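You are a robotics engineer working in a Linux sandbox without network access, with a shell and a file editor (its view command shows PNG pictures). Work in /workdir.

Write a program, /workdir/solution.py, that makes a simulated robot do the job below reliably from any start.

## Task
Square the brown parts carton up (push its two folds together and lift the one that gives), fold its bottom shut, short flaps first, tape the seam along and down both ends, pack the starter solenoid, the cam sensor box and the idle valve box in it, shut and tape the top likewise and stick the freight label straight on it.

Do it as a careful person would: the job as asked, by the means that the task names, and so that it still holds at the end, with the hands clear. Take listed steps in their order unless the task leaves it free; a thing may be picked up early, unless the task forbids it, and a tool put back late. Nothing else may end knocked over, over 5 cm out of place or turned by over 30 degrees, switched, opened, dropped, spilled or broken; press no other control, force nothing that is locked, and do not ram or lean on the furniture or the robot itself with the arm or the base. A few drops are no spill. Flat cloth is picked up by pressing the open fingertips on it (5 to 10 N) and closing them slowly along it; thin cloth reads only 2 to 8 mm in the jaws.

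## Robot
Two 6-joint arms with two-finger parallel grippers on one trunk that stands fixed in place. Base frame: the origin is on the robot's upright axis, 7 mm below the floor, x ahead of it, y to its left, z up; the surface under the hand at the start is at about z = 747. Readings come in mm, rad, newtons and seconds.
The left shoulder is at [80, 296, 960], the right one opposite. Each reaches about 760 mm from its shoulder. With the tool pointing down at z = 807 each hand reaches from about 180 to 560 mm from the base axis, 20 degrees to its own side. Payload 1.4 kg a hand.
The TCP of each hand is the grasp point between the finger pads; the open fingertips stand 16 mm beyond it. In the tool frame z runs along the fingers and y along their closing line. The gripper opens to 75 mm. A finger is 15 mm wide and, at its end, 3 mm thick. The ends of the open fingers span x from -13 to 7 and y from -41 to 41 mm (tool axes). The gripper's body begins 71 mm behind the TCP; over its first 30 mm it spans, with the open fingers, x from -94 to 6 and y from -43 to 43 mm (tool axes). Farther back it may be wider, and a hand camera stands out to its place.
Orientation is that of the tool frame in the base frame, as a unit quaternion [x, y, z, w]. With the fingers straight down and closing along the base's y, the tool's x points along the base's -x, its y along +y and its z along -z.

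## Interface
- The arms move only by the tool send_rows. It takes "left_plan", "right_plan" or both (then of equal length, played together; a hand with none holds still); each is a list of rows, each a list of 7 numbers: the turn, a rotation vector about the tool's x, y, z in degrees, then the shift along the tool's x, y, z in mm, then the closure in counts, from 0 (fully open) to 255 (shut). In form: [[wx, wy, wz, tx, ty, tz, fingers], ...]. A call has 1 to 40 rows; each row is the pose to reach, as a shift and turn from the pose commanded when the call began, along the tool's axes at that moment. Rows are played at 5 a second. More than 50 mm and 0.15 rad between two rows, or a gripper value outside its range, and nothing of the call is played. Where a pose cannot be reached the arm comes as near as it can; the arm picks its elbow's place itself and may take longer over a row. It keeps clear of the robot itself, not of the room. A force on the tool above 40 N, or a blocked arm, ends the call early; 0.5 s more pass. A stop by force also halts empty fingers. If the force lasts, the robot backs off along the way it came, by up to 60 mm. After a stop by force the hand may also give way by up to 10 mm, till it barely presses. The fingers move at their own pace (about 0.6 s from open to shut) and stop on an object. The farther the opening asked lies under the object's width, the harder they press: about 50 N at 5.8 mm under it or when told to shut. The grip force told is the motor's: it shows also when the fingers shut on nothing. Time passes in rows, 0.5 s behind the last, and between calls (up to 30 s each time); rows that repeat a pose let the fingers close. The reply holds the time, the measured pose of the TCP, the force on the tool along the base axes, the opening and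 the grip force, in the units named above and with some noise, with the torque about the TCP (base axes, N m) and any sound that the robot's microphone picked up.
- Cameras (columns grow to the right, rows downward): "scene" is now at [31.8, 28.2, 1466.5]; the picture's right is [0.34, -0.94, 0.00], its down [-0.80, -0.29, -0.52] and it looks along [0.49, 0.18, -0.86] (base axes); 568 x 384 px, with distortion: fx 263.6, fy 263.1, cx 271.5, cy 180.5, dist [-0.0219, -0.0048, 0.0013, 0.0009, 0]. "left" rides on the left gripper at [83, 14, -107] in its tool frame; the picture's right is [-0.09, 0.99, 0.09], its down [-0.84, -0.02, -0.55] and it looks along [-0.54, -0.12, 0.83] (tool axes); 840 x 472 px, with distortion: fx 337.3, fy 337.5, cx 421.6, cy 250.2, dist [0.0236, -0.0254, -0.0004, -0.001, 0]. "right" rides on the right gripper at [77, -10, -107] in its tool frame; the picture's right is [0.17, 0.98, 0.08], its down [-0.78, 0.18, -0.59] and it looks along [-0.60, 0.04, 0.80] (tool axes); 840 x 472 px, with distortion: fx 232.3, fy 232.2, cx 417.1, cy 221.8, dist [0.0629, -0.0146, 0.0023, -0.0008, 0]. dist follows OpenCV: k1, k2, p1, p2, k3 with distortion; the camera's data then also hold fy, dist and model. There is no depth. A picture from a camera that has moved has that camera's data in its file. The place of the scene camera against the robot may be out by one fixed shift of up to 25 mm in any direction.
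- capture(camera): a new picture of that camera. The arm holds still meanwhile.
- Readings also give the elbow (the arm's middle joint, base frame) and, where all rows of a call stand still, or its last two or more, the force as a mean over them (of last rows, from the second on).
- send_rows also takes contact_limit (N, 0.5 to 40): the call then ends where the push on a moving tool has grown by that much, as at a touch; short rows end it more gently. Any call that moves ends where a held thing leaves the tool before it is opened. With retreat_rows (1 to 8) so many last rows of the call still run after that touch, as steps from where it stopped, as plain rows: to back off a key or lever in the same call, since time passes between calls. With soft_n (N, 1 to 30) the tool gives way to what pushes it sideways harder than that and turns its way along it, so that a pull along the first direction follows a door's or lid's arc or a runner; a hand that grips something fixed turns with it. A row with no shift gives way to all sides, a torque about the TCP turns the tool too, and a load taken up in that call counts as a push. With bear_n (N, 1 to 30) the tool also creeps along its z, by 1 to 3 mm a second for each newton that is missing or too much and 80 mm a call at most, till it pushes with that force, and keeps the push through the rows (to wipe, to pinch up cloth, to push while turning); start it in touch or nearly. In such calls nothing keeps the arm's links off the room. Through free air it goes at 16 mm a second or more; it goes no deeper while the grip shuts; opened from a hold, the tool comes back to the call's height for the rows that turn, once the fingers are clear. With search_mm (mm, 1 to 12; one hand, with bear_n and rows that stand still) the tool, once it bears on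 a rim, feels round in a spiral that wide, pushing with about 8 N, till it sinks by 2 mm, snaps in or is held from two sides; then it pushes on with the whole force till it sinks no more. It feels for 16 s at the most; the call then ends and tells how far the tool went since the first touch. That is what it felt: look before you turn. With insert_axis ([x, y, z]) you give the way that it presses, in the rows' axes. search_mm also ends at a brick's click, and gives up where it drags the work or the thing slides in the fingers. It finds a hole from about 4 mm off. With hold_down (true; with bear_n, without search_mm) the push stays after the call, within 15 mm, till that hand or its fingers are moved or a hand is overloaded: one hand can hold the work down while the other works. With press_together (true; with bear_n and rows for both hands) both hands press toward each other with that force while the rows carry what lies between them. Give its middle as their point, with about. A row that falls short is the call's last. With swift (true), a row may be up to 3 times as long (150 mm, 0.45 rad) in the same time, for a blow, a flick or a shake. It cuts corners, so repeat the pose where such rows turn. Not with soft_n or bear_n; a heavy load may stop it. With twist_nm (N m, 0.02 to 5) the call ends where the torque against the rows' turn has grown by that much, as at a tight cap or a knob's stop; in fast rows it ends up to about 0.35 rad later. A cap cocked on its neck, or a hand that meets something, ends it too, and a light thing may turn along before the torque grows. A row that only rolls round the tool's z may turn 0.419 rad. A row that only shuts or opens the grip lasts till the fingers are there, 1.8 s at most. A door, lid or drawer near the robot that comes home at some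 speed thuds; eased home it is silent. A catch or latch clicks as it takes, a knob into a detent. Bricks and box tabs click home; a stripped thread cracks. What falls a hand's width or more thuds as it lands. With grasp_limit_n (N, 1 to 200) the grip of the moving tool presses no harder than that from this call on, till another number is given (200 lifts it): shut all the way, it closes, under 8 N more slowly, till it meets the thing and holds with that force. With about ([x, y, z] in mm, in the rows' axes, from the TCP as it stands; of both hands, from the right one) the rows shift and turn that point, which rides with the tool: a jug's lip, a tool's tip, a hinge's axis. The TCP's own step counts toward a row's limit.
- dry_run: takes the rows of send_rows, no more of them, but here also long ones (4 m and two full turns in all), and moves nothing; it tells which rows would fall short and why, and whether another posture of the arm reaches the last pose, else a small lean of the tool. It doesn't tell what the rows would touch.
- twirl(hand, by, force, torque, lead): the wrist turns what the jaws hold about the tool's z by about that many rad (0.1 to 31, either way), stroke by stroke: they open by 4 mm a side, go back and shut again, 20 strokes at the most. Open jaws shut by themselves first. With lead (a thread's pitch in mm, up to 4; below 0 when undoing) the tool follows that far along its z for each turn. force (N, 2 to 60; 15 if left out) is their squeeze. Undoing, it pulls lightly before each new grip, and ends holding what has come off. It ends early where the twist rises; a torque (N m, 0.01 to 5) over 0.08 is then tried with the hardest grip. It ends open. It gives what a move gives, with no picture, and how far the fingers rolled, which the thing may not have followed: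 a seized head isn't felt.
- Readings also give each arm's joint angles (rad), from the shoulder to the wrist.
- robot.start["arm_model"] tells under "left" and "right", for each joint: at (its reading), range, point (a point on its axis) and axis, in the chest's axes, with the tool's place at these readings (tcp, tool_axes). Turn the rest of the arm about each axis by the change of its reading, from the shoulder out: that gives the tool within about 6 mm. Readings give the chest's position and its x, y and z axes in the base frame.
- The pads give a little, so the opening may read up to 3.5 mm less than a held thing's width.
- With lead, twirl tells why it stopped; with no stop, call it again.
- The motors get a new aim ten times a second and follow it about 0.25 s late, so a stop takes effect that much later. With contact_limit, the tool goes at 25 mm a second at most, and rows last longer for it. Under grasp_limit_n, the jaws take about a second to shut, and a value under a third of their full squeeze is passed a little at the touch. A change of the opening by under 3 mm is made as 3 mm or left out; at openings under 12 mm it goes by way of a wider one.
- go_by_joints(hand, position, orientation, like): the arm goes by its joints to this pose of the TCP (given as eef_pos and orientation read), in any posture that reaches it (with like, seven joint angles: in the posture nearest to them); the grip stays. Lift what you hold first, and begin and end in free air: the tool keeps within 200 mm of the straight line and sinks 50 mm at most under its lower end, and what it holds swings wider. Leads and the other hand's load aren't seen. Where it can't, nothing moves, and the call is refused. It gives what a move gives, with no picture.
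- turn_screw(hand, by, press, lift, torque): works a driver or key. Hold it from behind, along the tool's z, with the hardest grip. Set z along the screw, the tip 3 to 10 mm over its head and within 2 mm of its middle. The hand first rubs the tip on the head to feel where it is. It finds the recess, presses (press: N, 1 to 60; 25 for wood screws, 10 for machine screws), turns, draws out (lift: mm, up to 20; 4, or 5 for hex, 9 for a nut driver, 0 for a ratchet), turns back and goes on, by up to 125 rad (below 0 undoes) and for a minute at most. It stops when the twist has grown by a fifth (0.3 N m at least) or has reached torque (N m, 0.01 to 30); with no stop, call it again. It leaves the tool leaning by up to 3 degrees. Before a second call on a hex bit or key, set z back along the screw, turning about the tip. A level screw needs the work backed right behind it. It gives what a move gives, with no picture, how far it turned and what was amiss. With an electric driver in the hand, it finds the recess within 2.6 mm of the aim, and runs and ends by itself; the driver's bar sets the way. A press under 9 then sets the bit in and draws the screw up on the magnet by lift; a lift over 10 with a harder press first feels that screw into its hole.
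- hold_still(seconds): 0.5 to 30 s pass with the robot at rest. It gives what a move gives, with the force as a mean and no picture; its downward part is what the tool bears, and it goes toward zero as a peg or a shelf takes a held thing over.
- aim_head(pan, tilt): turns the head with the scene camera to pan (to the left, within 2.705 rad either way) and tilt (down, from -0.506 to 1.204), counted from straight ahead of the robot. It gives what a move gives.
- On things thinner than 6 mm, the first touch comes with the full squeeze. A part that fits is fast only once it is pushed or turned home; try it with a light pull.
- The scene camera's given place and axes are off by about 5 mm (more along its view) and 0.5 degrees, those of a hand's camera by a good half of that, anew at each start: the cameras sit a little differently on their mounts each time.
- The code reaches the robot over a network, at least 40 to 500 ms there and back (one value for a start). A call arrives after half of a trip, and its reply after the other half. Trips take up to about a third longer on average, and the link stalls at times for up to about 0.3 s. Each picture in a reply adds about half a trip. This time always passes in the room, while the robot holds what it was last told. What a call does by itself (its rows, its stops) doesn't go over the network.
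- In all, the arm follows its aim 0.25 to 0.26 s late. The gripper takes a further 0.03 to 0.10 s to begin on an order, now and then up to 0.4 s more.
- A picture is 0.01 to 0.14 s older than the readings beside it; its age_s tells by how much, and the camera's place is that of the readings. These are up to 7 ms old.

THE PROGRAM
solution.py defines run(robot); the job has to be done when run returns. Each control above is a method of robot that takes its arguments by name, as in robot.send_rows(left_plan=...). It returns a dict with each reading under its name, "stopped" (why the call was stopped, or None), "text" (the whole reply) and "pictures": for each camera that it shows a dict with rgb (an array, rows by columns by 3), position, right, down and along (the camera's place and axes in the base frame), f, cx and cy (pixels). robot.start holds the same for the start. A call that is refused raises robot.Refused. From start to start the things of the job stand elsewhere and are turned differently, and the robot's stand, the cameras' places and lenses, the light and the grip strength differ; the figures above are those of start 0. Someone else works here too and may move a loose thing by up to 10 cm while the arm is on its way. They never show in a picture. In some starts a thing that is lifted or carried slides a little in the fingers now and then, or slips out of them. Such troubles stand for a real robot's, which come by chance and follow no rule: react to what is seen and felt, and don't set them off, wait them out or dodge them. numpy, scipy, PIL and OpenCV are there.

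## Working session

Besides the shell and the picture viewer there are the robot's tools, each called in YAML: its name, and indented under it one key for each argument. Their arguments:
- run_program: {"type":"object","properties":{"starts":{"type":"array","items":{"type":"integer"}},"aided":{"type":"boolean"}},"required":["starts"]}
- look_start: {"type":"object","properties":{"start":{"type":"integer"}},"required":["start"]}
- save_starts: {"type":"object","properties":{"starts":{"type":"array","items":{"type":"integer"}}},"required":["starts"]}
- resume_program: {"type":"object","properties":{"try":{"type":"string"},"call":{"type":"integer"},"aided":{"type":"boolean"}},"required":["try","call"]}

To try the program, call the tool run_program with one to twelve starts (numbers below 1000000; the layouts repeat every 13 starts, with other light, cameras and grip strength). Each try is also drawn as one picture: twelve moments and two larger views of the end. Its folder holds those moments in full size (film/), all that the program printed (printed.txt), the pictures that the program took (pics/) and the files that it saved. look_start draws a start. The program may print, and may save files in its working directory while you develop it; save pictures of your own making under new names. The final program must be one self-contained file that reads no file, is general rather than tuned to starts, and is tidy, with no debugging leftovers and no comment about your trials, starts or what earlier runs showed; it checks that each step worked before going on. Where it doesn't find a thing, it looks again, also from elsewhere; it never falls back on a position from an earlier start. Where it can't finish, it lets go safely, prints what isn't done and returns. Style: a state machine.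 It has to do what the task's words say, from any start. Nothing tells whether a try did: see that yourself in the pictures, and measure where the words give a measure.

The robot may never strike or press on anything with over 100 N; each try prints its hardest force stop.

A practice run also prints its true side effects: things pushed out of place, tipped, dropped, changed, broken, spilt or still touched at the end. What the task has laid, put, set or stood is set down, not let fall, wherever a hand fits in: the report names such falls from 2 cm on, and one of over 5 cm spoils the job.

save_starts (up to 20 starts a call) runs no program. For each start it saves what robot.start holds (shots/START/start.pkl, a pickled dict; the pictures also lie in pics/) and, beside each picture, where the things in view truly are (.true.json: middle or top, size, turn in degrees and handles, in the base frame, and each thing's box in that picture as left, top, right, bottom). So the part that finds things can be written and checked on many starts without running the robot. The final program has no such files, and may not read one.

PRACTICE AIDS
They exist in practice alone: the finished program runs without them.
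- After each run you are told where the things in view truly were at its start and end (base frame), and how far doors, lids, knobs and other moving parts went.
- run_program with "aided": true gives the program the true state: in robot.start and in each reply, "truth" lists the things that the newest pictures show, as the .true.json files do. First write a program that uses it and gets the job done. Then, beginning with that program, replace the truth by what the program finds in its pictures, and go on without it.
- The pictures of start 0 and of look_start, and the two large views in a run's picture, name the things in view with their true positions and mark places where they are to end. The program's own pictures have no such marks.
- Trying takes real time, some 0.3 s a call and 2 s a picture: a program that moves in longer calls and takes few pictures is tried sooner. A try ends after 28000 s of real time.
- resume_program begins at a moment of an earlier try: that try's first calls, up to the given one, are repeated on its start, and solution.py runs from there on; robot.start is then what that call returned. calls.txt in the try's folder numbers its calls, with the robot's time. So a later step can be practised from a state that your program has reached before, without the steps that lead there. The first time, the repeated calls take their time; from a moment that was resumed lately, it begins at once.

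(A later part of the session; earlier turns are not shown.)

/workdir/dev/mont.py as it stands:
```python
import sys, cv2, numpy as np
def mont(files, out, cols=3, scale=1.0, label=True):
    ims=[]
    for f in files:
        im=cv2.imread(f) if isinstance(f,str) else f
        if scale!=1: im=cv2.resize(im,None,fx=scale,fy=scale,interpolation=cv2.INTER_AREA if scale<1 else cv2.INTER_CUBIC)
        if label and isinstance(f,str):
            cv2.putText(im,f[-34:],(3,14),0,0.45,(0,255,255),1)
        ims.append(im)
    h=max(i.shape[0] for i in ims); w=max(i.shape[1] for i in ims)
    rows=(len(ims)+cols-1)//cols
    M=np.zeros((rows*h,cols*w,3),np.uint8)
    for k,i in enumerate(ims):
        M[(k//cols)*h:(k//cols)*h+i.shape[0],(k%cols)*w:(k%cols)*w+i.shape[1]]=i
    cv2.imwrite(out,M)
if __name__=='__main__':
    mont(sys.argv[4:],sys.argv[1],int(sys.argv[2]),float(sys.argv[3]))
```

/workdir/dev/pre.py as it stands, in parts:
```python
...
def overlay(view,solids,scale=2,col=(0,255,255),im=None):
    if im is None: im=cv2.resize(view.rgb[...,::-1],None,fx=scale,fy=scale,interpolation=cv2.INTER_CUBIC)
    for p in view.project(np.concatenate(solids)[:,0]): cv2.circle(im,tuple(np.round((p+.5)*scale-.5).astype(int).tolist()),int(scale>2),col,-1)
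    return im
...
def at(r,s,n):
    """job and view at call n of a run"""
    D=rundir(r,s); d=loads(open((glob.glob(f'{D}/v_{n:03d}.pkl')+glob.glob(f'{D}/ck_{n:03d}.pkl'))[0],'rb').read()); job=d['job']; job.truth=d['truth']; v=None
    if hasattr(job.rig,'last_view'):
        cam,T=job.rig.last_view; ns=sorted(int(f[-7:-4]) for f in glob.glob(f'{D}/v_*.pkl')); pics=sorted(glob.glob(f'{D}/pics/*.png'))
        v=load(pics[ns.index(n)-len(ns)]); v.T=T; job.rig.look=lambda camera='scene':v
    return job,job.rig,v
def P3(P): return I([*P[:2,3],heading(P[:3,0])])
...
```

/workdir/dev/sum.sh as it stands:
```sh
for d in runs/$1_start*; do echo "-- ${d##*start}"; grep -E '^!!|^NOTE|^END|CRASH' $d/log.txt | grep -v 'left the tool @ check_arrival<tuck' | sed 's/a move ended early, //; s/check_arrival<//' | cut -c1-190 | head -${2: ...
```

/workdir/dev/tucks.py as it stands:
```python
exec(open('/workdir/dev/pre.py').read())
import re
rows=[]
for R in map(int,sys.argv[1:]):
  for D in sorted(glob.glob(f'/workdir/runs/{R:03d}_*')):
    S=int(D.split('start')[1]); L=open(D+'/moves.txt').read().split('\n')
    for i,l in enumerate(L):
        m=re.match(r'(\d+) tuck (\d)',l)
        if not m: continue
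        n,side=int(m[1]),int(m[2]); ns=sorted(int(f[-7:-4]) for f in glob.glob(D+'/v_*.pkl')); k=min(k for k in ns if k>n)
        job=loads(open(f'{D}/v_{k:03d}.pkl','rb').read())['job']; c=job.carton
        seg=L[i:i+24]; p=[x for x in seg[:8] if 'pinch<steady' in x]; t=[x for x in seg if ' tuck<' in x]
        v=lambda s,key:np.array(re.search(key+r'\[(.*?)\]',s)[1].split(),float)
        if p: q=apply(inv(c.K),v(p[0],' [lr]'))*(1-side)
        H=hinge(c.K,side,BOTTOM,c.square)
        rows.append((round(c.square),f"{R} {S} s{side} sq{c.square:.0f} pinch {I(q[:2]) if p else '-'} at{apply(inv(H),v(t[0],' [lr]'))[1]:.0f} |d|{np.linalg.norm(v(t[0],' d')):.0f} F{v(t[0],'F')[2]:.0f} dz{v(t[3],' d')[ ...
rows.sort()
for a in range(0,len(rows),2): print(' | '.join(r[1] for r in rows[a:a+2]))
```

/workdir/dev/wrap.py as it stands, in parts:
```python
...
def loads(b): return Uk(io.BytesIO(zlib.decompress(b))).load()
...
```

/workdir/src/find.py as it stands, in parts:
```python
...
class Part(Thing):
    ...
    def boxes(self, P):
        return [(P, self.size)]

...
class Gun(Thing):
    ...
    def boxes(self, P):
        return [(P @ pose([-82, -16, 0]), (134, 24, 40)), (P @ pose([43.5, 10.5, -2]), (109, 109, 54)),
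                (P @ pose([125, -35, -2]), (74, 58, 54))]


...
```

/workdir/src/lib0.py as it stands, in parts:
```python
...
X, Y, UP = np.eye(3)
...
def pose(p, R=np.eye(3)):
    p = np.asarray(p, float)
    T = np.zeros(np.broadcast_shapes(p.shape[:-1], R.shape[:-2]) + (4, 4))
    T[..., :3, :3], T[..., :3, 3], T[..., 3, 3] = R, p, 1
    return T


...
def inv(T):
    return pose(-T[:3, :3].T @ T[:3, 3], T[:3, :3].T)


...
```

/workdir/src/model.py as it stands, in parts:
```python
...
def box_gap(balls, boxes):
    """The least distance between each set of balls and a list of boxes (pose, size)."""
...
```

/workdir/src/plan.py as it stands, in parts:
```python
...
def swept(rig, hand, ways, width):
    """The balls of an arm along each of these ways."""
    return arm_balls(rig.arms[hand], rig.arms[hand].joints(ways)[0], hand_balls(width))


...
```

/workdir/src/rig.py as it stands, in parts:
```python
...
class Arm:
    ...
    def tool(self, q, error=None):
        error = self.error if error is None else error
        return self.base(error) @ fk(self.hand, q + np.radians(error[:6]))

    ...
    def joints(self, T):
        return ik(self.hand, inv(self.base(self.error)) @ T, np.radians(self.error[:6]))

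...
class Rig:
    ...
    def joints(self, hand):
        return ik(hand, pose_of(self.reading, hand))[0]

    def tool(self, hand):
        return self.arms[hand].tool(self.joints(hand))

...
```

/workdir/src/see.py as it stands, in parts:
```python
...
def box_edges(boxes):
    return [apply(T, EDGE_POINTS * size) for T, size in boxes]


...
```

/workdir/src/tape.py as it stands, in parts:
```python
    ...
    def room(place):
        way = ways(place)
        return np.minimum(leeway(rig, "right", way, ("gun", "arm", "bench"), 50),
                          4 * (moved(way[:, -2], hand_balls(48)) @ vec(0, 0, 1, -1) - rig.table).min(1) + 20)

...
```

```bash
cd /workdir && python3 - <<'E'
exec(open('/workdir/dev/pre.py').read())
job,rig,v=at(105,103,57)
p=job.parts[1]
print(p.name,p.size,p.gape,P3(p.P))
im=overlay(v,box_edges(p.boxes(p.P)),scale=1.5)
cv2.imwrite('/tmp/a.png',im)
T=rig.tool('left'); print(np.round(inv(p.P)@T,2))
for t in job.truth: print(t if 'cam' in str(t.get('name')) else '',end='')
d=loads(open('runs/105_start103/ck_059.pkl','rb').read()); rig=d['job'].rig
T=rig.tool('left'); print(np.round(T,2), rig.joints('left'))
for first in (-45 * T[:3, 2], 30 * UP):
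    way = np.array([T, pose(first) @ T, pose(first + 50*UP) @ T])
    print(box_gap(swept(rig, 'left', way, 20), rig.room["robot"]))
print([t for t in d['truth'] if 'cam' in str(t.get('name'))])
E
```

```text
cam sensor box [95.9 43.1 38.3] 67.13645276849572 [358 73 -12]
[[ -0.8  -0.    0.6 -20.3]
 [ -0.    1.   -0.    3.2]
 [ -0.6  -0.   -0.8  92.7]
 [  0.    0.    0.    1. ]]Traceback (most recent call last):
  File "<stdin>", line 8, in <module>
AttributeError: 'str' object has no attribute 'get'
```

View /tmp/a.png

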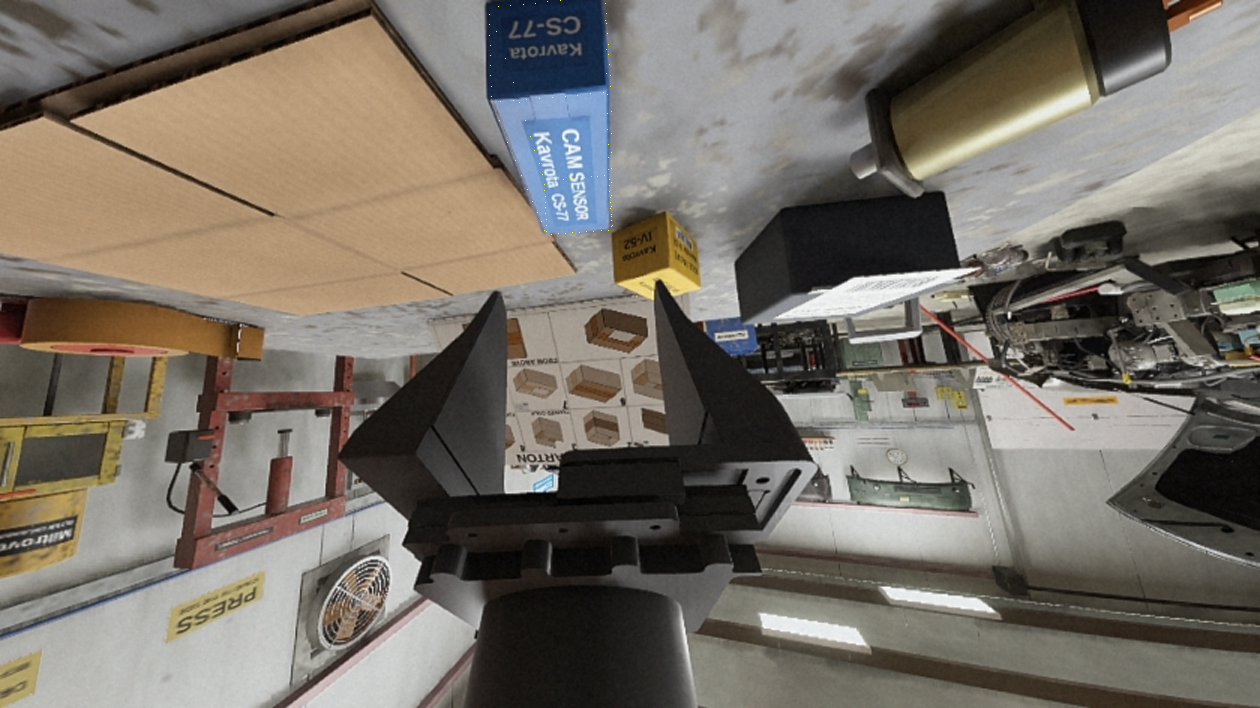

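```bash
cd /workdir && python3 - <<'E'
exec(open('/workdir/dev/pre.py').read())
job,rig,v=at(105,103,57)
print({k:x for k,x in job.truth.items() if 'cam' in k})
d=loads(open('runs/105_start103/ck_059.pkl','rb').read()); rig=d['job'].rig
T=rig.tool('left'); print(np.round(T,2), rig.joints('left'))
for first in (-45 * T[:3, 2], 30 * UP):
    way = np.array([T, pose(first) @ T, pose(first + 50*UP) @ T])
    print(box_gap(swept(rig, 'left', way, 20), rig.room["robot"]))
print({k:x for k,x in d['truth'].items() if 'cam' in k})
print(rig.arms['left'].error, rig.table)
E
ls runs/105_start103; grep -i "cam sensor" runs/105_start103/*.txt | tail -5 | cut -c1-400
```

```text
{'cam sensor box': {'name': 'cam sensor box', 'centre': [354.0, 73.0, 765.0], 'size': [97.0, 44.0, 39.0], 'yaw': -13.0, 'tilt': 0, 'foot_top_z': [746.0, 785.0]}}
[[ -0.7   0.2   0.6 337.1]
 [  0.2   1.   -0.1  77.7]
 [ -0.7  -0.   -0.8 775.8]
 [  0.    0.    0.    1. ]] [ 0.8  0.4  2.5 -0.3  1.9  0.4]
[21.7 -6.9 -6.9]
[21.7 21.7 21.7]
{'cam sensor box': {'name': 'cam sensor box', 'centre': [298.0, 122.0, 765.0], 'size': [97.0, 44.0, 39.0], 'yaw': -14.0, 'tilt': 0, 'foot_top_z': [746.0, 785.0]}}
[-0.1  0.1 -0.2  0.9  0.2  2.3  3.9  0.7 -1.1  0.  -0.3  0.  -0.6  2.8 -0.1 -0.4  0.2  0.2] 747.985782364753
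calls.txt
ck_000.pkl
ck_045.pkl
ck_046.pkl
ck_059.pkl
ck_062.pkl
ck_065.pkl
ck_068.pkl
ck_071.pkl
ck_077.pkl
film
film.png
log.txt
moves.txt
pics
printed.txt
solution.py
v_046.pkl
v_048.pkl
v_057.pkl
runs/105_start103/log.txt:!! 59 the cam sensor box is not in the hand as it should be @ check_held<fetch<restage<make_room
runs/105_start103/moves.txt:46  locate cam sensor box [358 73 -12] 0.96 0.8 T[354 73 765 -13 0]
runs/105_start103/moves.txt:57  confirm cam sensor box [358 73 -12] [356 72 -12] 0.96 0.91 T[354 73 765 -13 0]
runs/105_start103/moves.txt:!! 59 the cam sensor box is not in the hand as it should be @ check_held<fetch<restage<make_room
runs/105_start103/printed.txt:Trouble in making room round the carton: the cam sensor box is not in the hand as it should be.
```

```bash
cd /workdir && ./mk runs/105_start103/ck_059.pkl UNTIL=stand
```

```text
(no output)
```

resume_program:
  try: "105_start103"
  call: 59
  aided: true

```text
start 103: the program ran to its end; ended at 184 s after 24 calls; force stops 0; side effects: none; picture: runs/106_start103/film.png
truly, at the start (base frame, mm): brown parts carton middle [414.0, -91.0, 748.0], turned -92.0 degrees; starter solenoid middle [389.0, 261.0, 768.0], turned 132.0 degrees; brown parts carton inside top [370.0, -90.0, 829.0], turned -92.0 degrees; cam sensor box middle [354.0, 73.0, 765.0], turned -13.0 degrees; idle valve box middle [506.0, 108.0, 770.0], turned 21.0 degrees; freight label middle [529.0, 262.0, 821.0], turned -101.0 degrees; brown parts carton left bottom flap middle [328.0, -53.0, 754.0], turned to 0.0 degrees (shut 90.0, open 0.0); brown parts carton front bottom flap middle [323.0, -88.0, 748.0], turned to 0.0 degrees (shut 90.0, open 0.0); brown parts carton left wall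 middle [416.0, -56.0, 754.0], turned to 2.0 degrees (shut 90.0, open 0.0); brown parts carton back bottom flap middle [317.0, -248.0, 757.0], turned to 0.0 degrees (shut 90.0, open 0.0); brown parts carton back wall middle [408.0, -251.0, 757.0], turned to 178.0 degrees (shut 90.0, open 0.0); brown parts carton left top flap middle [503.0, -60.0, 754.0], turned to 0.0 degrees (shut 90.0, open 0.0); brown parts carton front top flap middle [506.0, -95.0, 748.0], turned to 0.0 degrees (shut 90.0, open 0.0); brown parts carton back top flap middle [500.0, -255.0, 757.0], turned to 0.0 degrees (shut 90.0, open 0.0); label feeder middle [554.0, 257.0, 783.0], turned -101.0 degrees
truly, at the end (base frame, mm): brown parts carton middle [442.0, -90.0, 748.0], turned -98.0 degrees; starter solenoid middle [389.0, 261.0, 768.0], turned 132.0 degrees; brown parts carton inside top [398.0, -84.0, 829.0], turned -98.0 degrees; cam sensor box middle [304.0, 131.0, 765.0], turned -3.0 degrees; idle valve box middle [511.0, 115.0, 770.0], turned 22.0 degrees; freight label middle [529.0, 262.0, 821.0], turned -101.0 degrees; label feeder middle [554.0, 257.0, 783.0], turned -101.0 degrees; red tape gun middle [432.0, -563.0, 775.0], turned 31.0 degrees; brown parts carton left bottom flap middle [372.0, 35.0, 830.0], turned to 1.2 degrees (shut 90.0, open 0.0)
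truly, parts that move: brown parts carton left bottom flap turns from 90 (shut) to 0 (open) degrees: 0 at the start, 0 to 5.6 on the way, 1.2 at the end; brown parts carton front bottom flap turns from 90 (shut) to 0 (open) degrees: 0 at the start, 0 to 0.2 on the way, 0.2 at the end; brown parts carton left wall turns from 90 (shut) to 0 (open) degrees: 2 at the start, 2 to 135 on the way, 88.1 at the end; brown parts carton back bottom flap turns from 90 (shut) to 0 (open) degrees: 0 at the start, -0.7 to 0 on the way, -0.7 at the end; brown parts carton back wall turns from 90 (shut) to 0 (open) degrees: 178 at the start, 45 to 178 on the way, 91.9 at the end; brown parts carton left top flap turns from 90 (shut) to 0 (open) degrees: 0 at the start, 0 to 0 on the way, -0 at the end; brown parts carton front top flap turns from 90 (shut) to 0 (open) degrees: 0 at the start, 0 to 0.2 on the way, 0.2 at the end; brown parts carton back top flap turns from 90 (shut) to 0 (open) degrees: 0 at the start, 0 to 0.5 on the way, 0.5 at the end
```

```bash
cd /workdir && ./mk runs/105_start109/ck_098.pkl UNTIL=fold_bottom_long
```

```text
(no output)
```

resume_program:
  try: "105_start109"
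  call: 98
  aided: true

```text
start 109: the program ran to its end; ended at 360 s after 49 calls; force stops 0; side effects: none; picture: runs/107_start109/film.png
truly, at the start (base frame, mm): brown parts carton middle [499.0, -122.0, 735.0], turned -95.0 degrees; starter solenoid middle [384.0, 223.0, 757.0], turned 78.0 degrees; brown parts carton inside top [454.0, -119.0, 816.0], turned -95.0 degrees; cam sensor box middle [529.0, 245.0, 752.0], turned 124.0 degrees; idle valve box middle [516.0, 104.0, 756.0], turned 44.0 degrees; freight label middle [635.0, 148.0, 808.0], turned -95.0 degrees; brown parts carton back bottom flap middle [395.0, -274.0, 744.0], turned to 0.0 degrees (shut 90.0, open 0.0); brown parts carton front bottom flap middle [407.0, -115.0, 735.0], turned to 0.0 degrees (shut 90.0, open 0.0); brown parts carton left bottom flap middle [414.0, -80.0, 741.0], turned to 0.0 degrees (shut 90.0, open 0.0); brown parts carton back wall middle [486.0, -281.0, 744.0], turned to 178.0 degrees (shut 90.0, open 0.0); brown parts carton left wall middle [501.0, -87.0, 741.0], turned to 2.0 degrees (shut 90.0, open 0.0); brown parts carton back top flap middle [577.0, -289.0, 744.0], turned to 0.0 degrees (shut 90.0, open 0.0); brown parts carton front top flap middle [590.0, -129.0, 735.0], turned to 0.0 degrees (shut 90.0, open 0.0); brown parts carton left top flap middle [588.0, -94.0, 741.0], turned to 0.0 degrees (shut 90.0, open 0.0); red tape gun middle [481.0, -535.0, 762.0], turned -39.0 degrees
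truly, at the end (base frame, mm): brown parts carton middle [531.0, -109.0, 864.0], turned 102.0 degrees; starter solenoid middle [384.0, 223.0, 757.0], turned 78.0 degrees; brown parts carton inside top [451.0, -126.0, 909.0], turned 102.0 degrees; cam sensor box middle [529.0, 245.0, 752.0], turned 124.0 degrees; idle valve box middle [517.0, 106.0, 756.0], turned 43.0 degrees; freight label middle [635.0, 148.0, 808.0], turned -95.0 degrees; red tape gun middle [446.0, -570.0, 762.0], turned 32.0 degrees
truly, parts that move: brown parts carton back bottom flap turns from 90 (shut) to 0 (open) degrees: 0 at the start, -1.4 to 0.4 on the way, -0.4 at the end; brown parts carton front bottom flap turns from 90 (shut) to 0 (open) degrees: 0 at the start, 0 to 0.3 on the way, 0.3 at the end; brown parts carton left bottom flap turns from 90 (shut) to 0 (open) degrees: 0 at the start, -5.6 to 156.6 on the way, 86.7 at the end; brown parts carton back wall turns from 90 (shut) to 0 (open) degrees: 178 at the start, 45 to 178 on the way, 92.4 at the end; brown parts carton left wall turns from 90 (shut) to 0 (open) degrees: 2 at the start, 2 to 135 on the way, 87.6 at the end; brown parts carton back top flap turns from 90 (shut) to 0 (open) degrees: 0 at the start, 0 to 0.6 on the way, 0.4 at the end; brown parts carton front top flap turns from 90 (shut) to 0 (open) degrees: 0 at the start, 0 to 1.6 on the way, 1.4 at the end; brown parts carton left top flap turns from 90 (shut) to 0 (open) degrees: 0 at the start, 0 to 0 on the way, -0 at the end
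```

```bash
cd /workdir && bash dev/sum.sh 106; bash dev/sum.sh 107; python3 dev/tucks.py 107
```

```text
-- 103
END 83 stand 184 s cpu 5
-- 109
END 147 fold_bottom_long 359 s cpu 4
107 109 s0 sq84 pinch [-115 17] at27 |d|2 F2 dz5 | 107 109 s2 sq87 pinch [-32 -81] at-41 |d|6 F3 dz1
```

```bash
cd /workdir && cat src/label.py; cat src/see.py; ls runs/105_start104/film runs/105_start104/pics | tail -30
```

```text
LABEL_PITCHES, LABEL_ASIDE = (10, 20, 30, 40, 50), 31


def label_end(L, pitch):
    """The axes of the free third of a label at L when that is bent up."""
    return L @ pose(-LABEL[0] / 6 * X) @ turn(Y, pitch)


def label_rooms(rig, hand, L, G, widths):
    """For each pinch G of the label at L, the pitch that leaves most room, and that room."""
    arm, near, rooms = rig.arms[hand], rig.room["feeder"][:1] + rig.room["carton"], []
    for pitch, width in zip(LABEL_PITCHES, widths):
        E = label_end(L, pitch)
        ways = np.stack([E @ pose(-35 * X) @ G, E @ G, pose(90 * UP) @ E @ G], 1)
        close = np.minimum(4 * box_gap(moved(E @ G, hand_balls(width)), near),
                           1.5 * box_gap(arm_balls(arm, arm.joints(E @ G)[0], BODY_BALLS), near))
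        spare = np.minimum(leeway(rig, hand, ways, ("arm", "feeder", "carton"), width), close)
        rooms.append(np.minimum(spare, 20) - 0.12 * abs(pitch - 22))
    return np.array(LABEL_PITCHES)[np.argmax(rooms, 0)], np.max(rooms, 0)


def label_plan(rig, carton, L):
    """The room, the hand, its pinch, the label's place on the carton and the pitches to take and to lay it with."""
    G = np.array([tip_at(vec(-22, -22 * sind(yaw), 0), rot(UP, yaw) @ frame(X, face * UP), TIP)
                  for yaw in range(-90, 91, 10) for face in (1, -1)])
    plans = []
    for hand in HANDS:
        take, first = label_rooms(rig, hand, L, G, np.minimum(24 + 76 * sind(LABEL_PITCHES), 75))
        for place in (seam(carton) @ pose(side * LABEL_ASIDE * Y) @ turn(UP, way) for side in (1, -1) for way in (0, 180)):
            lay, second = label_rooms(rig, hand, place, G, [4] * len(LABEL_PITCHES))
            k = np.argmax(np.minimum(first, second) + 0.1 * (first + second))
            plans.append((min(first[k], second[k]), hand, G[k], place, take[k], lay[k]))
    return max(plans, key=lambda plan: plan[0])


def lay_label(rig, carton, feeder):
    """Peels the label off its feeder by its free end and lays it on the carton, along the seam. Gives its place."""
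    room, hand, G, place, take, lay = label_plan(rig, carton, feeder.P)
    if room <= -3:
        raise Failed("the label is out of reach")
    arm, ahead = rig.arms[hand], place[:3, 0]
    travel(rig, hand, label_end(feeder.P, take) @ pose(-35 * X) @ G, closure(24 + 76 * sind(take)))
    feeder.confirm(rig, "scene")
    T = label_end(feeder.P, take) @ G
    rig.move(speed=50, rest=2, **{hand: T})
    rig.grip(**{hand: SHUT})
    rig.move(speed=60, **{hand: pose(90 * UP) @ T})
    T = label_end(place, lay) @ G
    arm.take(moved(inv(G), outline_balls([(turn(Y, 18) @ pose(38 * X), (76, 76, 4))])))
    travel(rig, hand, pose(90 * UP) @ T)
    arm.take()
    view, shades, arms = survey(rig)
    if feeder.presence(view, np.where(arms, np.nan, feeder.paint(shades))) > 0.6 * feeder.plainness:
        raise Failed("the label has stayed on the feeder")
    feeder.plainness = 0.0
    rig.move(speed=45, rest=2, **{hand: [pose(60 * UP + 24 * ahead) @ T, pose(30 * UP + 8 * ahead) @ T, T]})
    rig.grip(**{hand: closure(14)})
    rig.move(speed=40, **{hand: [pose(-30 * ahead) @ T, pose(40 * UP - 45 * ahead) @ T]})
    return place


def rub_label(rig, place):
    """Presses the label on all over with the shut fingertips."""
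    points, R = apply(place, [[x, y, 0] for x in (38, 0, -38) for y in (-22, 0, 22)]), attitudes(-UP, 60, 12, 20)
    ways = pose(points)[None] @ tip_at(np.zeros(3), R, TIP)[:, None]
    room = 4 * (moved(ways[:, 0], behind_tips()) @ vec(0, 0, 1, -1) - place[2, 3]).min(1) + 12
    hand, way = handiest(rig, ways, 0.0, np.minimum(room, 22), "the label cannot be reached", -10 * R[:, 2, 2])
    up = pose(20 * UP)
    travel(rig, hand, up @ way[0], SHUT, rest=0)
    rig.move(speed=90, **{hand: [key for T in way for key in (up @ T, T, *[pushing(T, -10 * UP)] * 3, T, up @ T)]})
CORNERS = np.array([[x, y, z] for x in (-0.5, 0.5) for y in (-0.5, 0.5) for z in (-0.5, 0.5)])
EDGE_POINTS = np.array([[a + s * (b - a), a + (s + 0.02) * (b - a)] for i, a in enumerate(CORNERS) for b in CORNERS[:i]
                        if np.abs(a - b).sum() == 1 for s in np.linspace(0.06, 0.92, 9)])


def tones(rgb):
    """The logarithms of red over green, of green over blue, and of the brightness."""
    logs = np.log(cv2.GaussianBlur(np.asarray(rgb, np.float32), (0, 0), 0.7) + 6)
    return np.dstack([logs[..., :2] - logs[..., 1:], logs.mean(-1)])


def against_bench(view, table, x, y, reach):
    """The picture's tones less those of the bench round x, y, which is the least warm of the wide surfaces there."""
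    found = tones(view.rgb)
    near = pick(found, view.project(level_grid(x - reach, x + reach, y - reach, y + reach, table, reach / 25)), np.nan)
    near = near[~np.isnan(near[..., 0])]
    if len(near) < 50:
        return found - np.median(found, (0, 1))
    warmth = near[:, 0] + near[:, 1]
    return found - np.median(near[np.abs(warmth - np.percentile(warmth, 30)) < 0.15], 0)


def likeness(shades, colour):
    """A map that is 1 where the tones have that colour and falls to 0 at the bench's."""
    axis = np.asarray(colour) / np.sum(np.square(colour))
    along, aside = shades[..., :2] @ axis, shades[..., :2] @ vec(-axis[1], axis[0])
    return (np.clip(along, 0, 1) * np.clip(2 - 3 * np.abs(aside) / np.maximum(along, 1), 0, 1)).astype(np.float32)


def darkness(shades):
    return np.clip(-1.7 * shades[..., 2] - 0.5, 0, 1)


def bareness(shades):
    return np.clip(2 - 10 * np.linalg.norm(shades[..., :2], axis=-1), 0, 1) * (1 - darkness(shades))


def silhouette(view, hulls, scale=1):
    mask = np.zeros((scale * view.h, scale * view.w), np.uint8)
    for points in hulls:
        px = view.project(points.reshape(-1, 3))
        px = px[px[:, 0] > -9e3]
        if len(px) > 2:
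            cv2.fillConvexPoly(mask, cv2.convexHull(np.round(scale * (px + 0.5) - 0.5).astype(np.int32)), 1)
    return mask


def pick(image, px, border=0):
    px = px.astype(np.float32)
    return cv2.remap(image, px[..., 0], px[..., 1], cv2.INTER_LINEAR, borderValue=border)


def corners(boxes):
    return np.concatenate([apply(T, CORNERS * size) for T, size in boxes])


def box_edges(boxes):
    return [apply(T, EDGE_POINTS * size) for T, size in boxes]


def drum_edges(T, radius, length):
    """Edge points of a cylinder along the z axis of T."""
    def at(angle, s):
        return radius * cosd(angle), radius * sind(angle), s * length
    rims = [[at(a, s), at(a + 3, s)] for a in range(0, 360, 15) for s in (-0.5, 0.5)]
    sides = [[at(a, s), at(a, s + 0.03)] for a in range(0, 360, 20) for s in np.linspace(-0.4, 0.4, 6)]
    return apply(T, np.array(rims + sides))


def outline_matches(view, likely, solids, reach):
    """For the edge points on the solids' outline: their numbers, normals and the nearest step in the map."""
    px = view.project(np.concatenate(solids))
    run = px[:, 1] - px[:, 0]
    length = np.linalg.norm(run, axis=1)
    px, normal = px[:, 0], run[:, ::-1] * [1, -1] / (length[:, None] + 1e-9)
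    sides = pick(silhouette(view, solids, 3).astype(np.float32),
                 3 * (px[:, None] + normal[:, None] * [[-0.7], [0.7]] + 0.5) - 0.5, np.nan)
    normal *= np.sign(sides[:, :1] - sides[:, 1:])
    on = np.flatnonzero((np.abs(sides[:, 0] - sides[:, 1]) > 0.9) & (length > 0.08))
    if not len(on):
        return on, normal[on], px[on], 0
    steps = np.arange(-reach - 3, reach + 3.1, 0.25)
    profile = pick(likely, px[on, None] + normal[on, None] * steps[:, None], np.nan)
    seen = ~np.isnan(profile).any(1)
    taps = np.linspace(-3, 3, 25)
    taps = -taps * np.exp(-taps ** 2 / 3)
    fall = np.lib.stride_tricks.sliding_window_view(np.nan_to_num(profile), 25, 1) @ taps / taps[:12].sum()
    best = np.argmax(fall * (1 - 0.3 * (steps[12:-12] / reach) ** 2), 1)
    good = seen & (fall.max(1) > 0.25) & (best > 0) & (best < fall.shape[1] - 1)
    return on[good], normal[on[good]], (px[on] + normal[on] * steps[12:-12][best, None])[good], int(seen.sum())


def fit_outline(maps, shape, x, spread, reaches=(12, 7, 4, 2.5)):
    """Fits shape(x), a list of convex solids, to maps of (view, likeness). Also gives the share of it that fits."""
    prior, share = np.array(x, float), 0.0
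    for reach in reaches:
        found = [outline_matches(view, likely, shape(x), reach) for view, likely in maps]

        def residuals(x):
            points = np.concatenate(shape(x))[:, 0]
            return np.concatenate([((view.project(points[on]) - target) * normal).sum(1)
                                   for (view, _), (on, normal, target, _) in zip(maps, found)])

        if sum(len(f[0]) for f in found) < 8:
            return prior, 0.0
        x = refine(residuals, x, spread, 4, prior, reach / 4)
        share = np.sum(np.abs(residuals(x)) < 1.2) / sum(f[3] for f in found)
    return x, share


def grain(image, faint):
    """The edges of an image as complex numbers: twice their direction, and a length that nears 1 where they are not faint."""
    image = cv2.GaussianBlur(image, (0, 0), 1.2)
    slope = np.atleast_3d(cv2.Sobel(image, -1, 1, 0) + 1j * cv2.Sobel(image, -1, 0, 1))
    return (slope ** 2).sum(-1) / ((np.abs(slope) ** 2).sum(-1) + faint ** 2)


def fit_drawing(view, shades, own, bounds, pieces, starts, steps):
    """Fits pieces(x), convex solids with their tones from back to front, to a picture's edges within the bounds.

    Pieces of tone 1 are to lie on the map `own`, whose NaN pixels are hidden. Also gives how well the edges match."""
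    px = view.project(bounds)
    px = np.clip(px[px[:, 0] > -9e3], 0, [view.w, view.h]).astype(int)
    if len(px) < 2 or np.ptp(px, axis=0).min() < 8:
        return starts[0], 0.0
    low, high = px.min(0), px.max(0)
    zoom = 0.8 * np.linalg.norm(bounds.mean(0) - view.T[:3, 3]) / view.K[0, 0]
    shades, own = (cv2.resize(image[low[1]:high[1], low[0]:high[0]], None, fx=zoom, fy=zoom, interpolation=cv2.INTER_CUBIC)
                   for image in (shades, own))
    seen = np.isfinite(own)
    edges = grain(shades, 0.25)[seen].conj()

    def matches(x):
        drawing = np.zeros(seen.shape, np.float32)
        for points, tone in pieces(x):
            outline = np.round(16 * (zoom * (view.project(points) + 0.5 - low) - 0.5)).astype(np.int32)
            cv2.fillConvexPoly(drawing, cv2.convexHull(outline), tone, shift=4)
        drawn, coloured = grain(drawing, 0.8)[seen], own[seen & (drawing == 1)]
        return vec((drawn * edges).real.sum() / (np.abs(drawn).sum() + 100), coloured.sum() / (len(coloured) + 100))

    simplex = np.vstack([np.zeros(len(steps)), np.diag(steps)]) - 0.2 * np.array(steps)
    best = min((minimize(lambda x: -matches(x) @ (1, 0.35), x, method="Nelder-Mead",
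                         options={"initial_simplex": x + simplex, "maxfev": 90}) for x in starts), key=lambda fit: fit.fun)
    return best.x, matches(best.x)[0]


def patch(x, y, z, length, width, step=14.0):
    """Points that fill a level rectangle."""
    return np.array([[x + u, y + v, z] for u in np.linspace(-length / 2, length / 2, 1 + round(length / step))
                     for v in np.linspace(-width / 2, width / 2, 1 + round(width / step))])


def rim(x, y, z, length, width, step=20.0):
    points = patch(x, y, z, length, width, step)
    return points[(np.abs(points[:, 0] - x) > length / 2 - 1) | (np.abs(points[:, 1] - y) > width / 2 - 1)]


def search(view, table, area, yaws, marks):
    """The best score that marks (a map, a weight, level points) collect in an area, and the x, y and yaw of it."""
    step, best = 4.0, (-1e9,)
    pad = 2 + int(max(np.linalg.norm(points[:, :2], axis=1).max() for _, _, points in marks) / step)
    grid = level_grid(*(np.array(area) + pad * step * vec(-1, 1, -1, 1)), table, step)
    layers = [weight / len(points) * cv2.GaussianBlur(view.sample(grid + points[0, 2] * UP, image), (0, 0), 0.8)
              for image, weight, points in marks]
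    for yaw in yaws:
        total = sum(layer[pad - i:-pad - i, pad - j:-pad - j] for layer, (_, _, points) in zip(layers, marks)
                    for i, j, _ in np.round(points @ rot(UP, yaw).T / step).astype(int))
        _, value, _, (col, row) = cv2.minMaxLoc(total)
        best = max(best, (value, *grid[pad + row, pad + col, :2], yaw))
    return best[0], vec(*best[1:])


def hidden_by_arms(rig, view, loads=True):
    """The pixels that the arms, and their loads, may cover."""
    mask, eye = np.zeros((view.h, view.w), np.uint8), view.T[:3, 3]
    ring = np.column_stack([cosd(np.arange(0, 360, 30)), sind(np.arange(0, 360, 30)), np.zeros(12)])
    for hand, arm in rig.arms.items():
        width = rig.opening(hand)
        balls = arm_balls(arm, rig.joints(hand), tool_balls(arm, width) if loads else hand_balls(width))
        away = np.linalg.norm(balls[:, :3] - eye, axis=1)
        mask |= silhouette(view, [b[:3] + (b[3] + 3 + d / 100) * ring @ frame(b[:3] - eye, view.T[:3, 1]).T
                                  for b, d in zip(balls, away) if d > b[3] + 75])
    return mask > 0
440_scene.json
440_scene.png
442_right.json
442_right.png
446_right.json
446_right.png
448_scene.json
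448_scene.png
453_right.json
453_right.png
482_scene.json
482_scene.png
483_scene.json
483_scene.png
485_scene.json
485_scene.png
490_scene.json
490_scene.png
495_scene.json
495_scene.png
502_scene.json
502_scene.png
504_right.json
504_right.png
514_scene.json
514_scene.png
516_right.json
516_right.png
524_scene.json
524_scene.png
```

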